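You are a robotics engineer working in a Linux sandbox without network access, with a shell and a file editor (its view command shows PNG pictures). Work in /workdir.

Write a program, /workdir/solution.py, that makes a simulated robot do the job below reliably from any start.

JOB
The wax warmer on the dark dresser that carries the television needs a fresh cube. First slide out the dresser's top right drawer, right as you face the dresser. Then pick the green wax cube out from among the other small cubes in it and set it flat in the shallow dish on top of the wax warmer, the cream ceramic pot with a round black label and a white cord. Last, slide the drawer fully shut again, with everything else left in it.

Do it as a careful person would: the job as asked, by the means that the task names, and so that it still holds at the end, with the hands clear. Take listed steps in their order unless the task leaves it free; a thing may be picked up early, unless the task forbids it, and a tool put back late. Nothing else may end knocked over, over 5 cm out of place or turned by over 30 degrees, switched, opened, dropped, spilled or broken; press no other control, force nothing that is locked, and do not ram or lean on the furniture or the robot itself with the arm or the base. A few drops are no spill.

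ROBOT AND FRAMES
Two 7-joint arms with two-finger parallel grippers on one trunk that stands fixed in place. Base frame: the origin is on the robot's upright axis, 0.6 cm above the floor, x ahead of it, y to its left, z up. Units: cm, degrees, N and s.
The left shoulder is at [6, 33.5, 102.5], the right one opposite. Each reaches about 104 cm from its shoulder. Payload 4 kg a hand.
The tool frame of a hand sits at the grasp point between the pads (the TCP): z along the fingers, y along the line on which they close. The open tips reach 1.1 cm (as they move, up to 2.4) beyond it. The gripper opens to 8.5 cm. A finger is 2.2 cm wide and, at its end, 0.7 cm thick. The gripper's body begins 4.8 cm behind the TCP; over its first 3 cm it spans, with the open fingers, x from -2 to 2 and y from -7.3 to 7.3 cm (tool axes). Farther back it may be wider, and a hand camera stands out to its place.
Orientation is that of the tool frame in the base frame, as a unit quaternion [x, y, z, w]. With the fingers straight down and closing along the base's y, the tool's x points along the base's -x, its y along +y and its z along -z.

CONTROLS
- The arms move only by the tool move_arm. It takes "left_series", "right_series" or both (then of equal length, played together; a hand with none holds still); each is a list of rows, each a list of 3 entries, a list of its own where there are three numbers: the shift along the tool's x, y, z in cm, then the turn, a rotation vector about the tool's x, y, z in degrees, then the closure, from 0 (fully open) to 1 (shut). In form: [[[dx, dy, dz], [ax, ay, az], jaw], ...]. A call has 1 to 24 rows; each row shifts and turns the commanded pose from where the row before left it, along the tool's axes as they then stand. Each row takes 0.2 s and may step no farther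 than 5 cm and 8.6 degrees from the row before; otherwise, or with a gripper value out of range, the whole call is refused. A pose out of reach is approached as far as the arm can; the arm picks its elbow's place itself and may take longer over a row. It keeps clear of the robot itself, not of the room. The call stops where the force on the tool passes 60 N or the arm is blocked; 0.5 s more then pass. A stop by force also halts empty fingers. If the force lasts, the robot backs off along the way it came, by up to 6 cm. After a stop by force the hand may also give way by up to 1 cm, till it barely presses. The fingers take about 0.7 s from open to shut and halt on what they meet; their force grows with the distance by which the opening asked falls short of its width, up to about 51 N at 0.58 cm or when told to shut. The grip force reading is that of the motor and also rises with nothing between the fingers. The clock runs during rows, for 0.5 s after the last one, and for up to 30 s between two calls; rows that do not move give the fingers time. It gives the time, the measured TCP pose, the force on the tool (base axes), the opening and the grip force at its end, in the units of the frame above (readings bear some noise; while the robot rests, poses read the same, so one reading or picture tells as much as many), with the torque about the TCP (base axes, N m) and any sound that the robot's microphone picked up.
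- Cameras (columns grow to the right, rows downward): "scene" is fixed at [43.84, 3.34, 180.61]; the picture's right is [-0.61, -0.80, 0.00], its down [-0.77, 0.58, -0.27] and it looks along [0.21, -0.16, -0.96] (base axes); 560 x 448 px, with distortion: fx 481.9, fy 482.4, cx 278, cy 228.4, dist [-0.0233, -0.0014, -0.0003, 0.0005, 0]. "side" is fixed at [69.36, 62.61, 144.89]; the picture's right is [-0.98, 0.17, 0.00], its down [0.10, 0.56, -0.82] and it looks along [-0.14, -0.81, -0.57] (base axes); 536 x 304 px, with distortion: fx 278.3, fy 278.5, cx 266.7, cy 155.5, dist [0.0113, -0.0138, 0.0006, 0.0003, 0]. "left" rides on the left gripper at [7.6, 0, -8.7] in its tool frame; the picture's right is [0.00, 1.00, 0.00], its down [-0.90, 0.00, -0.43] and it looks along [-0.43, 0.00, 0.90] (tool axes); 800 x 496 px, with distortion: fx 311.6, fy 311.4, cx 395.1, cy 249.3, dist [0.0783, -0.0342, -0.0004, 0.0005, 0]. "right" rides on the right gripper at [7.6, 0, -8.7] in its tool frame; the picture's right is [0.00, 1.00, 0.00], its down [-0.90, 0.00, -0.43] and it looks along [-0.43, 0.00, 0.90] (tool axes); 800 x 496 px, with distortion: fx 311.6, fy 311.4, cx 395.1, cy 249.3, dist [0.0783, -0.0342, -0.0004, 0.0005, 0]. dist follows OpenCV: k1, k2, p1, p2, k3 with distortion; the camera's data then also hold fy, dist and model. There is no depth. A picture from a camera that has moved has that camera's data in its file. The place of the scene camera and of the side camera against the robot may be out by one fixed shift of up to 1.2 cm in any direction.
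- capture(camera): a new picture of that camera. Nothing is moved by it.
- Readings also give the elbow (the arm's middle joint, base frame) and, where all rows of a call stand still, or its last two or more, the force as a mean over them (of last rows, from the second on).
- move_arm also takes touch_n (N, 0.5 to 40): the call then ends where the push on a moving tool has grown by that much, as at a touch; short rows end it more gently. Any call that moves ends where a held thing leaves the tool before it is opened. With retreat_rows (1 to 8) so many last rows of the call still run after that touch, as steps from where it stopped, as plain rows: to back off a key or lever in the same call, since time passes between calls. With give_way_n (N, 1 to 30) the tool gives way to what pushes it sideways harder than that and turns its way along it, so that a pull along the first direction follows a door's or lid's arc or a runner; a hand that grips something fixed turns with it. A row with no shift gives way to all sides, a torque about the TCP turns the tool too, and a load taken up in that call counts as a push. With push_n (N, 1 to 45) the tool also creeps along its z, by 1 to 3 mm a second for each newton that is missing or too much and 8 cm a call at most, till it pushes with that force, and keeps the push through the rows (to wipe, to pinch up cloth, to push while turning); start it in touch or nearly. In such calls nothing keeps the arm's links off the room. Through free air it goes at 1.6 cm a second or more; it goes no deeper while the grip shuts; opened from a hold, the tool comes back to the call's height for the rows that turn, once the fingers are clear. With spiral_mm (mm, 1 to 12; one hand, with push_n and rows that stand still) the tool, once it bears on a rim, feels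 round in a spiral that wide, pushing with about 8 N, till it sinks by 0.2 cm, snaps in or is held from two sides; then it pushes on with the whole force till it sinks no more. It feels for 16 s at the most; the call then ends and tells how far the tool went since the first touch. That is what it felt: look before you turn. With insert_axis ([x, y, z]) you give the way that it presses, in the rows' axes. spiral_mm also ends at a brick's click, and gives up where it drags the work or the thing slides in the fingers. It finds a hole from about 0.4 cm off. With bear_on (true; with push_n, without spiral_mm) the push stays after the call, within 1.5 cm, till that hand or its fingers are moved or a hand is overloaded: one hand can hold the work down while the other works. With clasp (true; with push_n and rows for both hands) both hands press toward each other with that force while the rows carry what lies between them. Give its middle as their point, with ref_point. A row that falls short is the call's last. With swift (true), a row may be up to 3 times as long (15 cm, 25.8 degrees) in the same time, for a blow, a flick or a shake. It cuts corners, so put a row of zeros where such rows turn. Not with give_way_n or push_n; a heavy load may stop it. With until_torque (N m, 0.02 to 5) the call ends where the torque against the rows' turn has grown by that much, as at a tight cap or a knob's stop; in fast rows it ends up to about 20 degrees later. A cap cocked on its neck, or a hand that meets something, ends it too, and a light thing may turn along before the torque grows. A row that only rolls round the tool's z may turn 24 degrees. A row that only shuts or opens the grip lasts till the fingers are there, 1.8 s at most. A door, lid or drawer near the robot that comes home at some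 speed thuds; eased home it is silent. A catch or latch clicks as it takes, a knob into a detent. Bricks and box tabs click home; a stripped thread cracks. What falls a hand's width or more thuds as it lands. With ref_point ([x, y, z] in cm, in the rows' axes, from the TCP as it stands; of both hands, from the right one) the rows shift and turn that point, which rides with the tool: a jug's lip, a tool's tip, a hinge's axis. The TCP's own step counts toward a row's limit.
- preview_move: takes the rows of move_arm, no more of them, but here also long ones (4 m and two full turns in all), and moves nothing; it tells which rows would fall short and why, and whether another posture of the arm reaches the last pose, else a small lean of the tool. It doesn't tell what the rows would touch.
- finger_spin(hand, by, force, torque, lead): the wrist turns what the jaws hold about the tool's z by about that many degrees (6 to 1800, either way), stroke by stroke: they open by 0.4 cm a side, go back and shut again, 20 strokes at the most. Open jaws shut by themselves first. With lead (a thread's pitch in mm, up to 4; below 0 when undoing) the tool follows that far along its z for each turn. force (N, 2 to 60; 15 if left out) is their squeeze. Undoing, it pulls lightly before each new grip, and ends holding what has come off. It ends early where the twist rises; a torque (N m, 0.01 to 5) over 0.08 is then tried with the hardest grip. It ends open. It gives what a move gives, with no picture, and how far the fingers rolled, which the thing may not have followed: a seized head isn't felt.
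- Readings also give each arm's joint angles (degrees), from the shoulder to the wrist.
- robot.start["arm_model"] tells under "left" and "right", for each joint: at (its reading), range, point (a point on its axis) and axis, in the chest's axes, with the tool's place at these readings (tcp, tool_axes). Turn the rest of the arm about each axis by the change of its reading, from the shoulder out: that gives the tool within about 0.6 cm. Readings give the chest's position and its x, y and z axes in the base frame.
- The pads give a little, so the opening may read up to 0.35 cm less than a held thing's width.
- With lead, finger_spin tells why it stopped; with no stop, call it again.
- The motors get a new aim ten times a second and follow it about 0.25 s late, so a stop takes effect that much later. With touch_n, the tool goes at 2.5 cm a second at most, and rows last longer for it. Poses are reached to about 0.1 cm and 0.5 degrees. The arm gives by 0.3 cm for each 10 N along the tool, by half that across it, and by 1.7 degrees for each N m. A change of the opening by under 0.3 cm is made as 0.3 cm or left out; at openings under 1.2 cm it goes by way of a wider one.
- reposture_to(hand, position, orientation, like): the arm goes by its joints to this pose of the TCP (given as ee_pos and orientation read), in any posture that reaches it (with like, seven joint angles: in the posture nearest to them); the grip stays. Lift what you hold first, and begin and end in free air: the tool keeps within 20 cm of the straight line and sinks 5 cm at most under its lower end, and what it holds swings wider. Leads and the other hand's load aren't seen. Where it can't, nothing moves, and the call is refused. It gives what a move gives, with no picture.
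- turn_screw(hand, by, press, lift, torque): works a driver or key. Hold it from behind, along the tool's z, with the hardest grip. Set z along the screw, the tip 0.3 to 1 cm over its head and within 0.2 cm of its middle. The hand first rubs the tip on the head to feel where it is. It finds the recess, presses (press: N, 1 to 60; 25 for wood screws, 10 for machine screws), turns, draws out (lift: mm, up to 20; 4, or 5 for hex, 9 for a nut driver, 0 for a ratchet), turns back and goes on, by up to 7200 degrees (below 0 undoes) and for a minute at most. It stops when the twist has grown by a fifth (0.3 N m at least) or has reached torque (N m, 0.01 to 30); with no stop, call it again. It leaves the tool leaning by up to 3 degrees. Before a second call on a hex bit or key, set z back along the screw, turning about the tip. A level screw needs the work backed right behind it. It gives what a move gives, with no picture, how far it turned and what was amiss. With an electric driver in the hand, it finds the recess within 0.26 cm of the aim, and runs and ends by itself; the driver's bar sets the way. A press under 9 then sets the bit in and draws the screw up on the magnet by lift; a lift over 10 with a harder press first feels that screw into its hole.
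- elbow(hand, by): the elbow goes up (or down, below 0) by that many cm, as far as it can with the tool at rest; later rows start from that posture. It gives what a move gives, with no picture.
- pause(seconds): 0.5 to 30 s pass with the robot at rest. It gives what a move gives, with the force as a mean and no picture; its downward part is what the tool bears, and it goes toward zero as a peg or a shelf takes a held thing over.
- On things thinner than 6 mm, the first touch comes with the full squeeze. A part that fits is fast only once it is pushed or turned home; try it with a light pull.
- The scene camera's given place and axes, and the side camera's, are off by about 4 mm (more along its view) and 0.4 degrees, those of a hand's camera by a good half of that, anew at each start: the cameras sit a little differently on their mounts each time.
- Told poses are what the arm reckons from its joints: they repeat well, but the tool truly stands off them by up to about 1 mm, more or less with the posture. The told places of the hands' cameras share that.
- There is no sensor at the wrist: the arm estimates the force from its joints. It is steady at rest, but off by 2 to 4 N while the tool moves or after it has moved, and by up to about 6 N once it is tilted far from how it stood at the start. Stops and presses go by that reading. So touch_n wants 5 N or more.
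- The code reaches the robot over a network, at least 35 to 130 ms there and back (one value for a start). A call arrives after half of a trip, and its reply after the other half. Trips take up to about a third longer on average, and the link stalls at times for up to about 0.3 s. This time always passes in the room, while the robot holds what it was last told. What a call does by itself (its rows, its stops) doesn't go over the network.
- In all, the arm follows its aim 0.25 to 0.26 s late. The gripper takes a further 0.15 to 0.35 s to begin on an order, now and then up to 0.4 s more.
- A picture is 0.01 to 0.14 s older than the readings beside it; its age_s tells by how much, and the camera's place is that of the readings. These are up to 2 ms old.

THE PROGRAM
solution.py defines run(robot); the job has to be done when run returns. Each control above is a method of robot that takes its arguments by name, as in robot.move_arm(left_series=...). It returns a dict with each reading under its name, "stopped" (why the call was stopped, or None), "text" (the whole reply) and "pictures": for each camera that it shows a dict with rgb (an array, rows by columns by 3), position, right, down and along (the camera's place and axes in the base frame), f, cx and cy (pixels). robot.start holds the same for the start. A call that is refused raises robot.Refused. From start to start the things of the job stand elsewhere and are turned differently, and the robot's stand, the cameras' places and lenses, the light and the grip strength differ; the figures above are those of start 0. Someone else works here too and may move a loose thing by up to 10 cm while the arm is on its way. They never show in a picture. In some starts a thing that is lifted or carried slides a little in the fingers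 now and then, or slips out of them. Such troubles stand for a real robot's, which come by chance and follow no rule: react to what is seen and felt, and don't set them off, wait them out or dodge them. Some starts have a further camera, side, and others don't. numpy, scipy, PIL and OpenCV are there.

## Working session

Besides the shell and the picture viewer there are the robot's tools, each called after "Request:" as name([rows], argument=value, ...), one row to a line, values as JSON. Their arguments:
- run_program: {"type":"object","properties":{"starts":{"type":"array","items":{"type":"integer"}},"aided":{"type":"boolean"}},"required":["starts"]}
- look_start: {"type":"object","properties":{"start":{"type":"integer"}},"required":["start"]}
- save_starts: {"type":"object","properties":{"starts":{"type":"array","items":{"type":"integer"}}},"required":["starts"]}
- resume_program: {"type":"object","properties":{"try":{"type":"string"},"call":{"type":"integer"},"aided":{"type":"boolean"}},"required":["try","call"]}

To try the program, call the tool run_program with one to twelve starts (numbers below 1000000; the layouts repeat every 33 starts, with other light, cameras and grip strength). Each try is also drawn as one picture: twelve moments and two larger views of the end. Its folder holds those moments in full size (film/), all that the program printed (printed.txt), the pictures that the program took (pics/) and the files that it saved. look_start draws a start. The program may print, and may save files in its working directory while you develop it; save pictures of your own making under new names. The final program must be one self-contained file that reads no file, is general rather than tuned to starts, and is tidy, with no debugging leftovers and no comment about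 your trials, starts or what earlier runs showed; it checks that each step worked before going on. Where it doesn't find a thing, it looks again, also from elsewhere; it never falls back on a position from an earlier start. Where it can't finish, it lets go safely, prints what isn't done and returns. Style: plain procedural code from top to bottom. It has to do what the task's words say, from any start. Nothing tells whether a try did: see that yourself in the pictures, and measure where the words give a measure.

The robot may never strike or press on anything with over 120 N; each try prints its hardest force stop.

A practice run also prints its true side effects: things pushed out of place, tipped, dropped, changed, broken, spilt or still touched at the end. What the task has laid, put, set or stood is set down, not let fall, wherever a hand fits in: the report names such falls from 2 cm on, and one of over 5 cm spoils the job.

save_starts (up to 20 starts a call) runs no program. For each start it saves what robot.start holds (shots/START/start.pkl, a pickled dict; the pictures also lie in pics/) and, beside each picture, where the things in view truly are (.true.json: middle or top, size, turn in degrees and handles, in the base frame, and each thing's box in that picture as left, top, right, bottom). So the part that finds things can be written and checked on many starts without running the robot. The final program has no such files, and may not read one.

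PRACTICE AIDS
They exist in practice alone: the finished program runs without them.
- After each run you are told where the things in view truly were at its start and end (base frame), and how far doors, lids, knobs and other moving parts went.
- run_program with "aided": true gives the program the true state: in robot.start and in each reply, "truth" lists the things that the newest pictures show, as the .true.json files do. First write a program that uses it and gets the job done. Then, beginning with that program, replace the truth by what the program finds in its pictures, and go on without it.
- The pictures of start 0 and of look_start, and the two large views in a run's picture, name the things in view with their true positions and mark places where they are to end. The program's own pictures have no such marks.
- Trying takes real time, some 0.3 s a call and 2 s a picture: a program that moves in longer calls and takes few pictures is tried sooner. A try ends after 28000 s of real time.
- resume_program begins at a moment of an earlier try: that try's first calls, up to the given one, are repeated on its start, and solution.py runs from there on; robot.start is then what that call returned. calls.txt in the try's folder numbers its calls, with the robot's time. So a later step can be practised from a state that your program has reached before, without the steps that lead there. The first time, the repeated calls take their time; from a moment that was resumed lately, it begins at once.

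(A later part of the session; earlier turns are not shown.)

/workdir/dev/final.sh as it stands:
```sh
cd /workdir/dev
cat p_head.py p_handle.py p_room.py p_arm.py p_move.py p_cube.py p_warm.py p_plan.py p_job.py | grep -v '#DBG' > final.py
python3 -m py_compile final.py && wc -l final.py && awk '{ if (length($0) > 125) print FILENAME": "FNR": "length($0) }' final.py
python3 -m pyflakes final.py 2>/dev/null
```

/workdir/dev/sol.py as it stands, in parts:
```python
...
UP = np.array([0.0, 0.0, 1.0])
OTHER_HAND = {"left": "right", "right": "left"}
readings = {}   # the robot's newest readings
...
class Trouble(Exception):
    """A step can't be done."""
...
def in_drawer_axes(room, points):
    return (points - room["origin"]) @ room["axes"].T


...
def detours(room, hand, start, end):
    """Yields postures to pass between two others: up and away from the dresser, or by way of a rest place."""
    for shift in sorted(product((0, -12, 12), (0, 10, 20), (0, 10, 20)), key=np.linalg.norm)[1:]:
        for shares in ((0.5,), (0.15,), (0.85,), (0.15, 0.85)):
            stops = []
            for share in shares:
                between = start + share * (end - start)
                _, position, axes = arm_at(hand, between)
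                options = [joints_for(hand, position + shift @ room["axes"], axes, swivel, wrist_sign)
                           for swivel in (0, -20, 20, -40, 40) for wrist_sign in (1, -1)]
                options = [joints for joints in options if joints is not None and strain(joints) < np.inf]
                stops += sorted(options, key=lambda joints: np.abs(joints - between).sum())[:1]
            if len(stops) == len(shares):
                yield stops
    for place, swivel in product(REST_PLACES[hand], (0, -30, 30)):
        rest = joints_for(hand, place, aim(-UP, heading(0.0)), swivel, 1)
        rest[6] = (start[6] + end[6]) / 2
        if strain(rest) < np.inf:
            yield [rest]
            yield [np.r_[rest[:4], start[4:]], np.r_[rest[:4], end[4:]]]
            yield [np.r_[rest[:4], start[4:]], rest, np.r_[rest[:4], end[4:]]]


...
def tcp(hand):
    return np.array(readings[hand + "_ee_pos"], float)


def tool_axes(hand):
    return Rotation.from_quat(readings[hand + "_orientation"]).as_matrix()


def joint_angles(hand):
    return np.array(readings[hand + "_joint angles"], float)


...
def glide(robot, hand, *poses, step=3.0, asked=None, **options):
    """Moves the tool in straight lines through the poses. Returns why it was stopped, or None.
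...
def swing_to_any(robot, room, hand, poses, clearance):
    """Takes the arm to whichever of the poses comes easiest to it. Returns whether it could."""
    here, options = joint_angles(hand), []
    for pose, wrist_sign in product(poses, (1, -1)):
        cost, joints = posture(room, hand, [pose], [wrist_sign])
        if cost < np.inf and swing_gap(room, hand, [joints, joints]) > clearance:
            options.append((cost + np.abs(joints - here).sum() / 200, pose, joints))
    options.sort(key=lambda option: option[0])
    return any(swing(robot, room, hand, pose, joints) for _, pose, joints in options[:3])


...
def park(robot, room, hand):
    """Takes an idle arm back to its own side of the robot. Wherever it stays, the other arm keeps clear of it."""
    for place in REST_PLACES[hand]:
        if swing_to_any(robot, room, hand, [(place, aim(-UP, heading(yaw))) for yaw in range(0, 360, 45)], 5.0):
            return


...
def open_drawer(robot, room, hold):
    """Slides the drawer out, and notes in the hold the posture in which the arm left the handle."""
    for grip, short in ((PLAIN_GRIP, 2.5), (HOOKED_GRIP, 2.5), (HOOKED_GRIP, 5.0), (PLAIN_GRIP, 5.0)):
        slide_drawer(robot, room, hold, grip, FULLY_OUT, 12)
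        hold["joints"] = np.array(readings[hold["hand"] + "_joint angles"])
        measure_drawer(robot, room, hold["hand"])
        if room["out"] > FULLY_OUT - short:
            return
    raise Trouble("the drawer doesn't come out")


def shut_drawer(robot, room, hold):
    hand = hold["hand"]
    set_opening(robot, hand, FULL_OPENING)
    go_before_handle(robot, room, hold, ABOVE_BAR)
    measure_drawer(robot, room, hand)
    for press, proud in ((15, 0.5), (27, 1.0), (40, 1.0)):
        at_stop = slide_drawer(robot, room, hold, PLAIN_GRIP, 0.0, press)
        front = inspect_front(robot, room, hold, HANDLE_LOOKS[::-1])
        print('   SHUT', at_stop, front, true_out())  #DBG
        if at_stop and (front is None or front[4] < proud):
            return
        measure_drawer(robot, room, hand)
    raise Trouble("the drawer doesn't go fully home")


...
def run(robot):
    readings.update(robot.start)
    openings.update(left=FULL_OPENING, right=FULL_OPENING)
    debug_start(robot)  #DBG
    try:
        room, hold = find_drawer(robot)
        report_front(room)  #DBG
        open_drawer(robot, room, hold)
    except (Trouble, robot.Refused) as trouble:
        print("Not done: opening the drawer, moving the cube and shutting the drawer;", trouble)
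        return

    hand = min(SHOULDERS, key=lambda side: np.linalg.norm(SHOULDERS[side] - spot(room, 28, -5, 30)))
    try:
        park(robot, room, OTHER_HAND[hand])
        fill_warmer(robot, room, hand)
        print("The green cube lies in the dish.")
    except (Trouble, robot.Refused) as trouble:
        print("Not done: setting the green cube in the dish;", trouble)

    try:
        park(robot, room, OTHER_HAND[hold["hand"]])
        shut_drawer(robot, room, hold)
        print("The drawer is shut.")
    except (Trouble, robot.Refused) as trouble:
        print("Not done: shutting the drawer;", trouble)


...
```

```bash
cd /workdir/dev; python3 - <<'E'
s=open('p_arm.py').read()
s=s.replace('''            yield [np.r_[rest[:4], start[4:]], rest, np.r_[rest[:4], end[4:]]]
''','')
open('p_arm.py','w').write(s)
s=open('p_move.py').read()
s=s.replace("options[:3])","options[:5])")
open('p_move.py','w').write(s)
s=open('p_job.py').read()
s=s.replace('''def shut_drawer(''','''def leave_drawer(robot, room):
    """Lifts any hand that is still in the drawer out of it."""
    for hand in OTHER_HAND:
        right, out, up = in_drawer_axes(room, tcp(hand))
        inside = abs(right) < 35 and out < room["out"] - 3 and up < 16
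        if inside and glide(robot, hand, (tcp(hand) + (18 - up) * UP, tool_axes(hand)), step=1.2, touch_n=10):
            raise Trouble("the " + hand + " hand doesn't get out of the drawer")


def shut_drawer(''')
s=s.replace('''        park(robot, room, OTHER_HAND[hold["hand"]])
''','''        leave_drawer(robot, room)
        park(robot, room, OTHER_HAND[hold["hand"]])
''')
s=s.replace('''hold["joints"] = np.array(readings[hold["hand"] + "_joint angles"])''','''hold["joints"] = joint_angles(hold["hand"])''')
open('p_job.py','w').write(s)
E
sh mk.sh; sed -i 's/> 125/> 120/; s/print FILENAME": "FNR": "length($0)/print FNR": "$0/' final.sh; sh final.sh; cp sol.py ../solution.py; cat data.py
```

```text
1265 final.py
217:     room = {"origin": origin, "axes": axes, "solids": {"dresser": (origin, axes, DRESSER), "warmer": (origin, axes, UNSEEN_TOP)}}
268:     return list(zip(start[0] + shares * (end[0] - start[0]), start[1] @ Rotation.from_rotvec(shares * spin).as_matrix()))
330:     finger = box_surface((-FINGER_HALF_WIDTH, FINGER_HALF_WIDTH), (opening / 2, opening / 2 + 0.8), (-1.7, FINGER_REACH))
361:     apart = np.linalg.norm(line.reshape(-1, 1, 3) - arm_line(other, readings[other + "_joint angles"]).reshape(-1, 3), axis=2)
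384:     """The least clearance while the joints turn evenly from each posture to the next; none if the hand comes to point up."""
481:     """Takes the arm to a pose and posture, in joint steps short enough to keep to a clear route. Returns whether it could."""
487:         stops = [q for a, b in zip(route, route[1:]) for q in np.linspace(a, b, 2 + int(np.abs(b - a).max() / stride))[1:]]
528:         for part in (((-1.2, 1.2), (half, half + 1.1), (-3.0, reach)), ((-1.5, 1.5), (half, half + 3.5), (-5.0, reach - 4))):
654:     fit = least_squares(lambda p: outline_misses(*seen[0], cube["centre"] + [p[0], p[1], 0], cube["yaw"] + p[2], cube["size"]),
661:     right, out = np.meshgrid(np.arange(MAP_CORNER[0], 32, MAP_CELL), np.arange(MAP_CORNER[1], room["out"] - 6, MAP_CELL))
662:     pixels, _ = project(pic, room["origin"] + np.stack([right, out, np.full_like(out, FLOOR_HEIGHT)], -1) @ room["axes"])
707: RIM_POINTS = np.array([turn("z", side) @ [1.0, along, 1.8] for side in (0, 90, 180, 270) for along in np.linspace(-0.85, 0.85, 8)])
735:     grid = np.vstack([np.c_[places, np.full(len(places), bearing(room["axes"][1]) + yaw)] for yaw in range(-45, 46, 15)])
738:         pose, _ = climb(lambda p: sum(label_match(*view, p, slack) for view in views), pose, spread * np.array([1, 1, 1, 8]))
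769:     """The tool pose for a cube that high on that foot point: the camera on the side of yaw, leaning about the closing line."""
776:     """Cost of the tightest place on straight lines through the poses; floor is a level that the finger ends may touch."""
798:     """(Cost, turn against the cube's faces, lean, shift along its faces, whether it can be laid flat so), cheapest first."""
804:         cost = (6 + askew / 15 if askew else 0) + (lean / 30) ** 2 + 2 * abs(shift) + 16 * (cube["upright"] and not turns_flat)
843:     places = np.array([spot(room, right, out, FLOOR_HEIGHT + size[2] / 2) for right in range(6, 25) for out in range(8, 17)])
872:     """That hand's cheapest way to carry the cube to the dish, or else to a given place; infinitely dear if there is none."""
919:     """The tool pose at that place from the bar when the drawer is that far out. The fingers close above and below it."""
984:     matches = bail_match(pic, mask, room["origin"] + places @ room["axes"], bearing(room["axes"][1]), 0.5).mean(2).max(0)
990:     """With the handle held, eases the drawer to that end and takes the load off. Returns whether it met a stop there."""
1190:         for pose in path[len(passed):2] + passed[len(path) - 2:][::-1]:     # out of the drawer, or back from the landing
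1202:     """That hand's plan. Where it is awkward, the other hand may do better, or the cube is first laid in a free place."""
from geo import *
import os
def getrun(run):
    run=os.path.basename(run.rstrip('/')); s=int(run.split('start')[1])
    S=pickle.load(open(f'/workdir/runs/{run}/shots.pkl','rb'))
    files=[f for f in sorted(glob.glob(f'/workdir/runs/{run}/pics/*.png')) if not os.path.basename(f).startswith('000')]
    assert len(files)==len(S),(len(files),len(S))
    pics=[load(f) for f in files]
    return s,pics,S
def named(S,name): return [t for sh in S for t in (sh['truth'] or []) if t['name']==name]
def true_front(S):
    d=named(S,'top right dresser drawer')[-1]
    return np.r_[d['handles'][0],np.degrees(np.arctan2(d['axis'][1],d['axis'][0])),d['now']]
RUNS=sorted(glob.glob('/workdir/runs/009_*')+glob.glob('/workdir/runs/010_*'))
```

Request:
save_starts(starts=[330,331,332,333,334,335,336,337,338,339,340,341,342,343,344,345,346,347,348,349])

```text
shots/330: start.pkl, pics/000_scene.true.json, pics/000_right.true.json, pics/000_left.true.json, pics/000_side.true.json
shots/331: start.pkl, pics/000_scene.true.json, pics/000_right.true.json, pics/000_left.true.json
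shots/332: start.pkl, pics/000_scene.true.json, pics/000_right.true.json, pics/000_left.true.json, pics/000_side.true.json
shots/333: start.pkl, pics/000_scene.true.json, pics/000_right.true.json, pics/000_left.true.json, pics/000_side.true.json
shots/334: start.pkl, pics/000_scene.true.json, pics/000_right.true.json, pics/000_left.true.json, pics/000_side.true.json
shots/335: start.pkl, pics/000_scene.true.json, pics/000_right.true.json, pics/000_left.true.json, pics/000_side.true.json
shots/336: start.pkl, pics/000_scene.true.json, pics/000_right.true.json, pics/000_left.true.json, pics/000_side.true.json
shots/337: start.pkl, pics/000_scene.true.json, pics/000_right.true.json, pics/000_left.true.json, pics/000_side.true.json
shots/338: start.pkl, pics/000_scene.true.json, pics/000_right.true.json, pics/000_left.true.json, pics/000_side.true.json
shots/339: start.pkl, pics/000_scene.true.json, pics/000_right.true.json, pics/000_left.true.json, pics/000_side.true.json
shots/340: start.pkl, pics/000_scene.true.json, pics/000_right.true.json, pics/000_left.true.json, pics/000_side.true.json
shots/341: start.pkl, pics/000_scene.true.json, pics/000_right.true.json, pics/000_left.true.json, pics/000_side.true.json
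shots/342: start.pkl, pics/000_scene.true.json, pics/000_right.true.json, pics/000_left.true.json, pics/000_side.true.json
shots/343: start.pkl, pics/000_scene.true.json, pics/000_right.true.json, pics/000_left.true.json, pics/000_side.true.json
shots/344: start.pkl, pics/000_scene.true.json, pics/000_right.true.json, pics/000_left.true.json, pics/000_side.true.json
shots/345: start.pkl, pics/000_scene.true.json, pics/000_right.true.json, pics/000_left.true.json, pics/000_side.true.json
shots/346: start.pkl, pics/000_scene.true.json, pics/000_right.true.json, pics/000_left.true.json
shots/347: start.pkl, pics/000_scene.true.json, pics/000_right.true.json, pics/000_left.true.json, pics/000_side.true.json
shots/348: start.pkl, pics/000_scene.true.json, pics/000_right.true.json, pics/000_left.true.json, pics/000_side.true.json
shots/349: start.pkl, pics/000_scene.true.json, pics/000_right.true.json, pics/000_left.true.json, pics/000_side.true.json
```

```bash
cd /workdir/dev; sh final.sh; wc -l final.py; cat final.py | sed -n 1,420p
```

```text
1265 final.py
217:     room = {"origin": origin, "axes": axes, "solids": {"dresser": (origin, axes, DRESSER), "warmer": (origin, axes, UNSEEN_TOP)}}
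268:     return list(zip(start[0] + shares * (end[0] - start[0]), start[1] @ Rotation.from_rotvec(shares * spin).as_matrix()))
330:     finger = box_surface((-FINGER_HALF_WIDTH, FINGER_HALF_WIDTH), (opening / 2, opening / 2 + 0.8), (-1.7, FINGER_REACH))
361:     apart = np.linalg.norm(line.reshape(-1, 1, 3) - arm_line(other, readings[other + "_joint angles"]).reshape(-1, 3), axis=2)
384:     """The least clearance while the joints turn evenly from each posture to the next; none if the hand comes to point up."""
481:     """Takes the arm to a pose and posture, in joint steps short enough to keep to a clear route. Returns whether it could."""
487:         stops = [q for a, b in zip(route, route[1:]) for q in np.linspace(a, b, 2 + int(np.abs(b - a).max() / stride))[1:]]
528:         for part in (((-1.2, 1.2), (half, half + 1.1), (-3.0, reach)), ((-1.5, 1.5), (half, half + 3.5), (-5.0, reach - 4))):
654:     fit = least_squares(lambda p: outline_misses(*seen[0], cube["centre"] + [p[0], p[1], 0], cube["yaw"] + p[2], cube["size"]),
661:     right, out = np.meshgrid(np.arange(MAP_CORNER[0], 32, MAP_CELL), np.arange(MAP_CORNER[1], room["out"] - 6, MAP_CELL))
662:     pixels, _ = project(pic, room["origin"] + np.stack([right, out, np.full_like(out, FLOOR_HEIGHT)], -1) @ room["axes"])
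707: RIM_POINTS = np.array([turn("z", side) @ [1.0, along, 1.8] for side in (0, 90, 180, 270) for along in np.linspace(-0.85, 0.85, 8)])
735:     grid = np.vstack([np.c_[places, np.full(len(places), bearing(room["axes"][1]) + yaw)] for yaw in range(-45, 46, 15)])
738:         pose, _ = climb(lambda p: sum(label_match(*view, p, slack) for view in views), pose, spread * np.array([1, 1, 1, 8]))
769:     """The tool pose for a cube that high on that foot point: the camera on the side of yaw, leaning about the closing line."""
776:     """Cost of the tightest place on straight lines through the poses; floor is a level that the finger ends may touch."""
798:     """(Cost, turn against the cube's faces, lean, shift along its faces, whether it can be laid flat so), cheapest first."""
804:         cost = (6 + askew / 15 if askew else 0) + (lean / 30) ** 2 + 2 * abs(shift) + 16 * (cube["upright"] and not turns_flat)
843:     places = np.array([spot(room, right, out, FLOOR_HEIGHT + size[2] / 2) for right in range(6, 25) for out in range(8, 17)])
872:     """That hand's cheapest way to carry the cube to the dish, or else to a given place; infinitely dear if there is none."""
919:     """The tool pose at that place from the bar when the drawer is that far out. The fingers close above and below it."""
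984:     matches = bail_match(pic, mask, room["origin"] + places @ room["axes"], bearing(room["axes"][1]), 0.5).mean(2).max(0)
990:     """With the handle held, eases the drawer to that end and takes the load off. Returns whether it met a stop there."""
1190:         for pose in path[len(passed):2] + passed[len(path) - 2:][::-1]:     # out of the drawer, or back from the landing
1202:     """That hand's plan. Where it is awkward, the other hand may do better, or the cube is first laid in a free place."""
1265 final.py
"""Open the dresser's top right drawer, set its green wax cube in the warmer's dish, shut the drawer.

Units are cm, degrees and N. "Drawer axes" are (right, out, up) as seen facing the dresser.
Everything is found with the two hand cameras, and heights are confirmed by touch.
"""
from itertools import chain, combinations, islice, product

import cv2
import numpy as np
from scipy.ndimage import map_coordinates, median_filter
from scipy.optimize import least_squares
from scipy.spatial.transform import Rotation

UP = np.array([0.0, 0.0, 1.0])
OTHER_HAND = {"left": "right", "right": "left"}
readings = {}   # the robot's newest readings
openings = {}   # the opening last asked of each hand


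class Trouble(Exception):
    """A step can't be done."""


# ---------------------------------------------------------------- geometry and cameras

def unit(v):
    v = np.asarray(v, float)
    return v / np.linalg.norm(v, axis=-1, keepdims=True)


def heading(yaw):
    """Level unit vector(s) at that angle from the base's x."""
    a = np.radians(yaw)
    return np.stack([np.cos(a), np.sin(a), np.zeros_like(a)], -1)


def bearing(v):
    return np.degrees(np.arctan2(v[1], v[0]))


def wrap(angle, period=360.0):
    return (angle + period / 2) % period - period / 2


def facing(yaw):
    """Rows right, out, up of an upright thing whose front looks along that heading."""
    out = heading(yaw)
    return np.stack([heading(yaw + 90.0), out, np.broadcast_to(UP, out.shape)], -2)


def camera_axes(pic):
    return np.array([pic["right"], pic["down"], pic["along"]], float)


def project(pic, points):
    """Pixels of base-frame points, and the pixels per cm there. Points out of sight land far outside."""
    c = (np.asarray(points, float) - pic["position"]) @ camera_axes(pic).T
    depth = np.maximum(c[..., 2], 1e-3)
    x, y = c[..., 0] / depth, c[..., 1] / depth
    k1, k2, p1, p2, k3 = pic["dist"]
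    r2 = np.minimum(x * x + y * y, 2.5)
    gain = 1 + r2 * (k1 + r2 * (k2 + r2 * k3))
    u = pic["f"] * (x * gain + 2 * p1 * x * y + p2 * (r2 + 2 * x * x)) + pic["cx"]
    v = pic["fy"] * (y * gain + 2 * p2 * x * y + p1 * (r2 + 2 * y * y)) + pic["cy"]
    return np.clip(np.stack([u, v], -1), -1e4, 1e4), pic["f"] / depth


def rays(pic, pixels):
    pixels = np.asarray(pixels, float)
    lens = np.array([[pic["f"], 0, pic["cx"]], [0, pic["fy"], pic["cy"]], [0, 0, 1]])
    flat = cv2.undistortPoints(pixels.reshape(-1, 1, 2), lens, np.asarray(pic["dist"], float)).reshape(-1, 2)
    return unit(np.c_[flat, np.ones(len(flat))] @ camera_axes(pic)).reshape(pixels.shape[:-1] + (3,))


def at_height(pic, pixels, z):
    """Where the rays through those pixels cross the level z."""
    d = rays(pic, pixels)
    return pic["position"] + d * ((z - pic["position"][2]) / d[..., 2])[..., None]


def to_level(pics, point, z, over):
    """The shift along the line of sight that brings a point to the level z if it seems at most that far over it."""
    sight = point - np.mean([pic["position"] for pic in pics], 0)
    return sight * (z - point[2]) / sight[2] * (-3.0 < point[2] - z < over)


def sample(image, pixels, outside=0.0):
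    return map_coordinates(image, [pixels[..., 1], pixels[..., 0]], order=1, cval=outside)


def grey(pic):
    return cv2.GaussianBlur(pic["rgb"].astype(np.float32) @ np.float32([0.35, 0.5, 0.15]), (0, 0), 0.7)


def disc(size):
    return cv2.getStructuringElement(cv2.MORPH_ELLIPSE, (int(size) | 1, int(size) | 1))


def climb(score, start, spread, rounds=14, crowd=160):
    """Maximises a score over batches of parameter vectors by narrowing a random cloud."""
    rng = np.random.default_rng(0)
    best = np.array(start, float)
    mean, cov = best, np.diag(np.square(spread))
    for _ in range(rounds):
        cloud = np.vstack([best, mean, rng.multivariate_normal(mean, cov, crowd)])
        scores = score(cloud)
        elite = cloud[np.argsort(-scores)[:crowd // 8]]
        best, offsets = elite[0], elite - mean
        mean, cov = elite.mean(0), 0.25 * cov + 0.75 * offsets.T @ offsets / len(elite)
    return best, scores.max()


# ---------------------------------------------------------------- the drawer's handle

# A bail handle's centre line and radius (right, out, up, radius) from the middle of its bar; it ends in rosettes.
HALF_BAIL = np.array([[0.7, -0.05, 0.0, 0.62], [2.1, -0.18, 0.08, 0.57], [3.3, -0.25, 0.21, 0.5],
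                      [4.2, -0.32, 0.46, 0.43], [4.8, -0.47, 0.88, 0.39], [5.15, -0.69, 1.4, 0.38],
                      [5.3, -1.19, 2.4, 0.35], [5.45, -2.85, 3.8, 1.3]])
BAIL = np.vstack([HALF_BAIL[::-1] * [-1, 1, 1, 1], HALF_BAIL])
# The other drawers' handles from the shut top right one, in drawer axes.
OTHER_HANDLES = np.array([[0, 0, -24.1], [0, 0, -48.9], [-73.8, 0, 0], [-73.8, 0, -24.1], [-73.8, 0, -48.9]])
HANDLE_HEIGHTS = np.arange(56.0, 79.0, 2.0)


def brass(pic, distance):
    """Soft mask of what is thin and much brighter than its surroundings."""
    size = 4.5 * pic["f"] / distance
    level = grey(pic)
    ground = cv2.morphologyEx(level, cv2.MORPH_OPEN, disc(size))
    peak = cv2.dilate(level, disc(size / 3))
    mask = (level > 1.25 * ground + 12) & (level - ground > 0.3 * (peak - ground))
    return cv2.GaussianBlur(mask.astype(np.float32), (0, 0), 0.8)


def bail_match(pic, mask, bars, yaws, slack):
    """For each handle pose, from 0 to 1: brass along its line and none on either side of it."""
    line, scale = project(pic, bars[..., None, :] + BAIL[:, :3] @ facing(yaws))
    across = unit(np.gradient(line, axis=-2) + 1e-9)[..., ::-1] * [1, -1]
    side = across * ((BAIL[:, 3] + slack) * scale + 1.0)[..., None]
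    beside = sample(mask, line + side) + sample(mask, line - side)
    return np.maximum((sample(mask, line) - 0.7 * beside).mean(-1), 0.0)


def front_match(views, poses, slack):
    """Matches per view and handle, for rows of (top right bar's x, y, z, the front's heading, how far it is out)."""
    offsets = np.concatenate([np.zeros((len(poses), 1, 3)), OTHER_HANDLES - poses[:, 4, None, None] * [0, 1, 0]], 1)
    bars = poses[:, None, :3] + offsets @ facing(poses[:, 3])
    return np.array([bail_match(pic, mask, bars, poses[:, 3:4], slack) for pic, mask in views])


def handle_guesses(pic, mask):
    """The best poses of single handles in one picture, tried on every patch of brass."""
    count, _, stats, centres = cv2.connectedComponentsWithStats((mask > 0.25).astype(np.uint8))
    guesses = []
    for i in range(1, count):
        if not (60 < stats[i, 4] < 4000 and 18 < stats[i, 2:4].max() < 160) or rays(pic, centres[i])[2] > -0.1:
            continue
        middles = at_height(pic, centres[i], HANDLE_HEIGHTS + 2.0)
        yaws = bearing(pic["position"] - middles[0]) + np.arange(-84.0, 85.0, 8.0)
        bars = middles[:, None] - np.array([0, -1.4, 2.0]) @ facing(yaws)
        scores = bail_match(pic, mask, bars, yaws, 0.7)
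        row, column = np.unravel_index(scores.argmax(), scores.shape)
        guesses.append((scores.max(), np.r_[bars[row, column], yaws[column]]))
    return [guess for _, guess in sorted(guesses, key=lambda g: -g[0])[:8]]


def find_front(pics):
    """Rough pose of the top right handle from pictures taken anywhere, or None."""
    views = [(pic, brass(pic, 65.0)) for pic in pics]
    best, most = None, 0.0
    for view in views:
        for guess in handle_guesses(*view):
            guess, score = climb(lambda p: bail_match(*view, p[:, :3], p[:, 3], 0.5), guess, [1, 1, 2, 6], 10)
            if score < 0.55:
                continue
            ray = unit(guess[:3] - view[0]["position"])
            grid = np.array([np.r_[guess[:3] + ray * far, guess[3] + yaw, out] for far in np.arange(-6, 6.1, 1.0)
                             for yaw in (-6, -3, 0, 3, 6) for out in np.arange(0, 15, 0.7)])
            guess = grid[front_match([view], grid, 0.7).sum((0, 2)).argmax()]
            guess, score = climb(lambda p: front_match(views, p, 0.5).sum((0, 2)), guess, [0.5, 0.5, 0.7, 2, 0.5])
            handles_seen = (front_match(views, guess[None], 0.5).max(0)[0] > 0.4).sum()
            if score > most and handles_seen >= 2 and HANDLE_HEIGHTS[0] < guess[2] < HANDLE_HEIGHTS[-1]:
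                best, most = guess, score
    return best


def fit_front(pics, guess):
    """Exact pose of the top right handle from near pictures, or None if they don't show it there."""
    views = [(pic, brass(pic, np.linalg.norm(guess[:3] - pic["position"]))) for pic in pics]
    weights = np.r_[2.0, np.ones(len(OTHER_HANDLES))]
    pose = guess
    for slack, spread in ((0.8, 1.0), (0.4, 0.4), (0.1, 0.15)):
        pose, _ = climb(lambda p: front_match(views, p, slack).sum(0) @ weights, pose,
                        spread * np.array([1, 1, 1, 2, 1]), crowd=240)
    top_matches = front_match(views, pose[None], 0.4)[:, 0, 0]
    return pose if (top_matches > 0.6).sum() >= min(2, len(pics)) else None


# ---------------------------------------------------------------- the room about the dresser

FLOOR_HEIGHT, TOP_HEIGHT = -7.4, 22.0   # of the drawer's floor and the dresser's top, over the handle
DRESSER = np.array([[(-115, 39), (-60, 1), (11, 23)],       # its moulding and top
                    [(-115, 39), (-60, -0.5), (-2.5, 11)],  # the back of the open drawer, where tall things stand
                    [(-115, 39), (-60, -3), (-70, -8)],
                    [(-115, 10), (-60, -4), (23, 29)],      # the television's feet
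                    [(-115, 44), (-60, -18), (23, 36)],     # what stands at the back
                    [(-115, 24), (-60, -18), (23, 130)],    # the television
                    [(44, 120), (-60, -12), (-70, 50)],     # the wall's side, right of the dresser
                    [(-200, 25), (68, 200), (-70, 18)]])    # the far side of the aisle
UNSEEN_TOP = np.array([[(-115, 44), (-60, -3), (23, 37)]])


def build_room(front):
    """Drawer axes about the shut handle, and keep-out boxes, for a fitted pose of the top right handle."""
    axes = facing(front[3])
    origin = front[:3] - front[4] * axes[1]
    room = {"origin": origin, "axes": axes, "solids": {"dresser": (origin, axes, DRESSER), "warmer": (origin, axes, UNSEEN_TOP)}}
    set_drawer(room, front[4])
    return room


def set_drawer(room, out):
    room["out"] = out
    room["solids"]["drawer"] = room["origin"], room["axes"], np.array(
        [[(-37, 37), (out - 5, out - 3), (-12, 12.5)], [(-7, 7), (out - 3, out + 1), (-1, 5.5)],    # front and handle
         [(33.3, 35), (-3, out - 3), (-12, 9.5)], [(-35, -33.3), (-3, out - 3), (-12, 9.5)],            # sides
         [(-35, 35), (-3, out - 3), (-12, FLOOR_HEIGHT)]])


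def spot(room, right, out, up):
    return room["origin"] + np.array([right, out, up], float) @ room["axes"]


def in_drawer_axes(room, points):
    return (points - room["origin"]) @ room["axes"].T


# ---------------------------------------------------------------- arm postures

UPPER_ARM, FOREARM, HAND = 42.1, 31.4, 31.0
JOINT_LIMITS = np.array([175.0, 126.0, 175.0, 145.0, 175.0, 117.0, 175.0])
JOINT_SIGNS = {"left": np.array([-1, 1, 1, 1, 1, 1, 1]), "right": np.array([1, 1, -1, 1, -1, 1, -1])}
SHOULDERS = {"left": np.array([6.0, 33.3, 102.5]), "right": np.array([6.0, -33.3, 102.5])}
REST_PLACES = {hand: SHOULDERS[hand] + np.array([(28, 8, 16), (20, 14, 16), (28, 0, 22), (20, 0, 26)]) * [1, side, 1]
               for hand, side in (("left", 1), ("right", -1))}


def turn(axes, angles):
    return Rotation.from_euler(axes, angles, degrees=True).as_matrix()


def aim(fingers, camera_side):
    """Tool axes (as columns) with the fingers along one direction and the camera towards another."""
    z = unit(fingers)
    y = unit(np.cross(z, camera_side))
    return np.column_stack([np.cross(y, z), y, z])


def shifted(pose, shift):
    return pose[0] + shift, pose[1]


def poses_between(start, end, step, turn_step):
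    """Poses at even steps from one pose to another, both included. A pose is (position, axes)."""
    spin = Rotation.from_matrix(start[1].T @ end[1]).as_rotvec()
    count = int(max(np.linalg.norm(end[0] - start[0]) / step, np.degrees(np.linalg.norm(spin)) / turn_step)) + 1
    shares = np.linspace(0, 1, count + 1)[:, None]
    return list(zip(start[0] + shares * (end[0] - start[0]), start[1] @ Rotation.from_rotvec(shares * spin).as_matrix()))


def zyz(matrix, sign):
    """Angles of three joints that cross in a point, with the middle one of the given sign."""
    return np.degrees([np.arctan2(sign * matrix[1, 2], sign * matrix[0, 2]),
                       sign * np.arccos(np.clip(matrix[2, 2], -1, 1)),
                       np.arctan2(sign * matrix[2, 1], -sign * matrix[2, 0])])


def joints_for(hand, position, axes, swivel, wrist_sign):
    """Joint angles for a tool pose, the elbow swung that far from straight up; None when out of reach."""
    span = position - HAND * axes[:, 2] - SHOULDERS[hand]
    length = np.linalg.norm(span)
    if not 26.0 < length < UPPER_ARM + FOREARM - 1.0:
        return None
    along = (length ** 2 + UPPER_ARM ** 2 - FOREARM ** 2) / (2 * length)
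    elbow = aim(span, UP) @ turn("z", swivel) @ [np.sqrt(UPPER_ARM ** 2 - along ** 2), 0, along]
    upper = aim(elbow, span)
    bend = np.degrees(np.arccos(unit(elbow) @ unit(span - elbow)))
    wrist = (upper @ turn("y", bend)).T @ axes @ turn("z", 180)
    return np.r_[zyz(upper, 1), bend, zyz(wrist, wrist_sign)] * JOINT_SIGNS[hand]


def arm_at(hand, joints):
    """Elbow, tool position and tool axes at those joint angles."""
    q = np.asarray(joints) * JOINT_SIGNS[hand]
    upper = turn("ZYZ", q[:3])
    fore = upper @ turn("y", q[3])
    axes = fore @ turn("ZYZ", q[4:] + [0, 0, 180])
    elbow = SHOULDERS[hand] + UPPER_ARM * upper[:, 2]
    return elbow, elbow + FOREARM * fore[:, 2] + HAND * axes[:, 2], axes


def strain(joints):
    """Grows as joints near their ends or the arm nears a posture in which they would have to spin."""
    spare = np.r_[JOINT_LIMITS - np.abs(joints), joints[3], abs(joints[1]) + 10, abs(joints[5]) + 5]
    return np.inf if spare.min() < 4 else (np.maximum(0, 32 - spare) ** 2).sum() / 400


def box_surface(x, y, z):
    grid = np.stack(np.meshgrid(*[np.linspace(a, b, 2 + int((b - a) / 2)) for a, b in (x, y, z)]), -1).reshape(-1, 3)
    return grid[((grid == grid.min(0)) | (grid == grid.max(0))).any(1)]


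# The part-shut hand in tool axes, without its finger tips: finger links, knuckles, plug, camera, wrist module, body.
HAND_POINTS = np.vstack([box_surface((-1.9, 1.9), (-4.0, 4.0), (-4.0, -2.0)),
                         box_surface((-1.4, 1.4), (-6.9, 6.9), (-9.0, -4.5)),
                         box_surface((-6.3, -3.0), (-2.2, 2.2), (-12.0, -7.5)),
                         box_surface((6.4, 10.0), (-1.5, 1.5), (-11.5, -7.7)),
                         box_surface((3.0, 7.3), (-5.0, 5.0), (-17.0, -14.0))]
                        + [heading(np.arange(0, 360, 30.0)) * (3.9 if z > -14 else 4.7) + z * UP
                           for z in np.arange(-9.0, -30.0, -2.0)])
FINGER_REACH, FINGER_HALF_WIDTH = 2.3, 1.1
LINK_RADIUS = 5.5
# The robot's cross bar, arm columns and mast in the base frame.
BODY = np.array([[(-12, 18), (-46, 46), (66, 76)], [(0, 12), (27, 40), (76, 108)],
                 [(0, 12), (-40, -27), (76, 108)], [(-9, 8), (-8, 8), (0, 190)]], float)


def finger_points(opening):
    """The ends of both fingers in tool axes, at that opening."""
    finger = box_surface((-FINGER_HALF_WIDTH, FINGER_HALF_WIDTH), (opening / 2, opening / 2 + 0.8), (-1.7, FINGER_REACH))
    return np.vstack([finger, finger * [1, -1, 1]])


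def box_gap(boxes, points):
    """The least distance between the points and the boxes; below 0 if one is inside."""
    beyond = np.maximum(boxes[:, :, 0] - points[:, None], points[:, None] - boxes[:, :, 1])
    return (np.linalg.norm(np.maximum(beyond, 0), axis=2) + np.minimum(beyond.max(2), 0)).min()


def room_gap(room, points, above=-np.inf):
    """The points' clearance from the room's keep-out boxes, leaving out those that end below a height."""
    gaps = [np.inf]
    for origin, axes, boxes in room["solids"].values():
        boxes = boxes[origin[2] + boxes[:, 2, 1] > above]
        if len(boxes):
            gaps.append(box_gap(boxes, (points - origin) @ axes.T))
    return min(gaps)


def arm_line(hand, joints):
    """Points along the upper arm, the forearm and the hand."""
    elbow, position, axes = arm_at(hand, joints)
    wrist = position - HAND * axes[:, 2]
    return np.linspace([SHOULDERS[hand], elbow, wrist], [elbow, wrist, position], 8, axis=1)


def links_gap(room, hand, joints):
    """Clearance of the arm's links from the room, and of the whole arm from the other one."""
    line = arm_line(hand, joints)
    other = OTHER_HAND[hand]
    apart = np.linalg.norm(line.reshape(-1, 1, 3) - arm_line(other, readings[other + "_joint angles"]).reshape(-1, 3), axis=2)
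    return min(room_gap(room, line[:2].reshape(-1, 3)) - LINK_RADIUS, apart.min() - 3 * LINK_RADIUS)


def posture(room, hand, poses, wrist_signs=(1, -1)):
    """(Cost, joints at the first pose) of the easiest way to hold the arm through a short run of poses."""
    best = np.inf, None
    for swivel in (0, -15, 15, -30, 30, -50, 50):
        for wrist_sign in wrist_signs:
            run = [joints_for(hand, *pose, swivel, wrist_sign) for pose in poses]
            if any(joints is None for joints in run):
                return best
            turned_over = wrist_sign < 0 and poses[0][1][2, 2] < -0.7
            cost = max(map(strain, run)) + abs(swivel) / 60 + 2 * turned_over
            if cost < best[0] and np.abs(np.diff(run, axis=0)).max(initial=0) < 100:
                gap = min(links_gap(room, hand, joints) for joints in run)
                cost += max(0, 5 - gap) ** 2 / 4
                if cost < best[0] and gap > 0.3:
                    best = cost, run[0]
    return best


def swing_gap(room, hand, route):
    """The least clearance while the joints turn evenly from each posture to the next; none if the hand comes to point up."""
    least, outline = np.inf, np.vstack([HAND_POINTS, finger_points(openings[hand])])
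    for start, end in zip(route, route[1:]):
        for joints in np.linspace(start, end, 3 + int(np.abs(end - start).max() / 8)):
            _, position, axes = arm_at(hand, joints)
            if axes[2, 2] > 0.35:
                return -np.inf
            points = position + outline @ axes.T
            least = min(least, room_gap(room, points), box_gap(BODY, points) - 1.0, links_gap(room, hand, joints))
    return least


def detours(room, hand, start, end):
    """Yields postures to pass between two others: up and away from the dresser, or by way of a rest place."""
    for shift in sorted(product((0, -12, 12), (0, 10, 20), (0, 10, 20)), key=np.linalg.norm)[1:]:
        for shares in ((0.5,), (0.15,), (0.85,), (0.15, 0.85)):
            stops = []
            for share in shares:
                between = start + share * (end - start)
                _, position, axes = arm_at(hand, between)
                options = [joints_for(hand, position + shift @ room["axes"], axes, swivel, wrist_sign)
                           for swivel in (0, -20, 20, -40, 40) for wrist_sign in (1, -1)]
                options = [joints for joints in options if joints is not None and strain(joints) < np.inf]
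                stops += sorted(options, key=lambda joints: np.abs(joints - between).sum())[:1]
            if len(stops) == len(shares):
                yield stops
    for place, swivel in product(REST_PLACES[hand], (0, -30, 30)):
        rest = joints_for(hand, place, aim(-UP, heading(0.0)), swivel, 1)
        rest[6] = (start[6] + end[6]) / 2
        if strain(rest) < np.inf:
            yield [rest]
            yield [np.r_[rest[:4], start[4:]], np.r_[rest[:4], end[4:]]]


def routes(room, hand, start, end):
    """Yields clear routes of postures from start to end, the direct one first."""
    needed = min(4.0, swing_gap(room, hand, [start, start]) - 0.7, swing_gap(room, hand, [end, end]) - 0.7)
```

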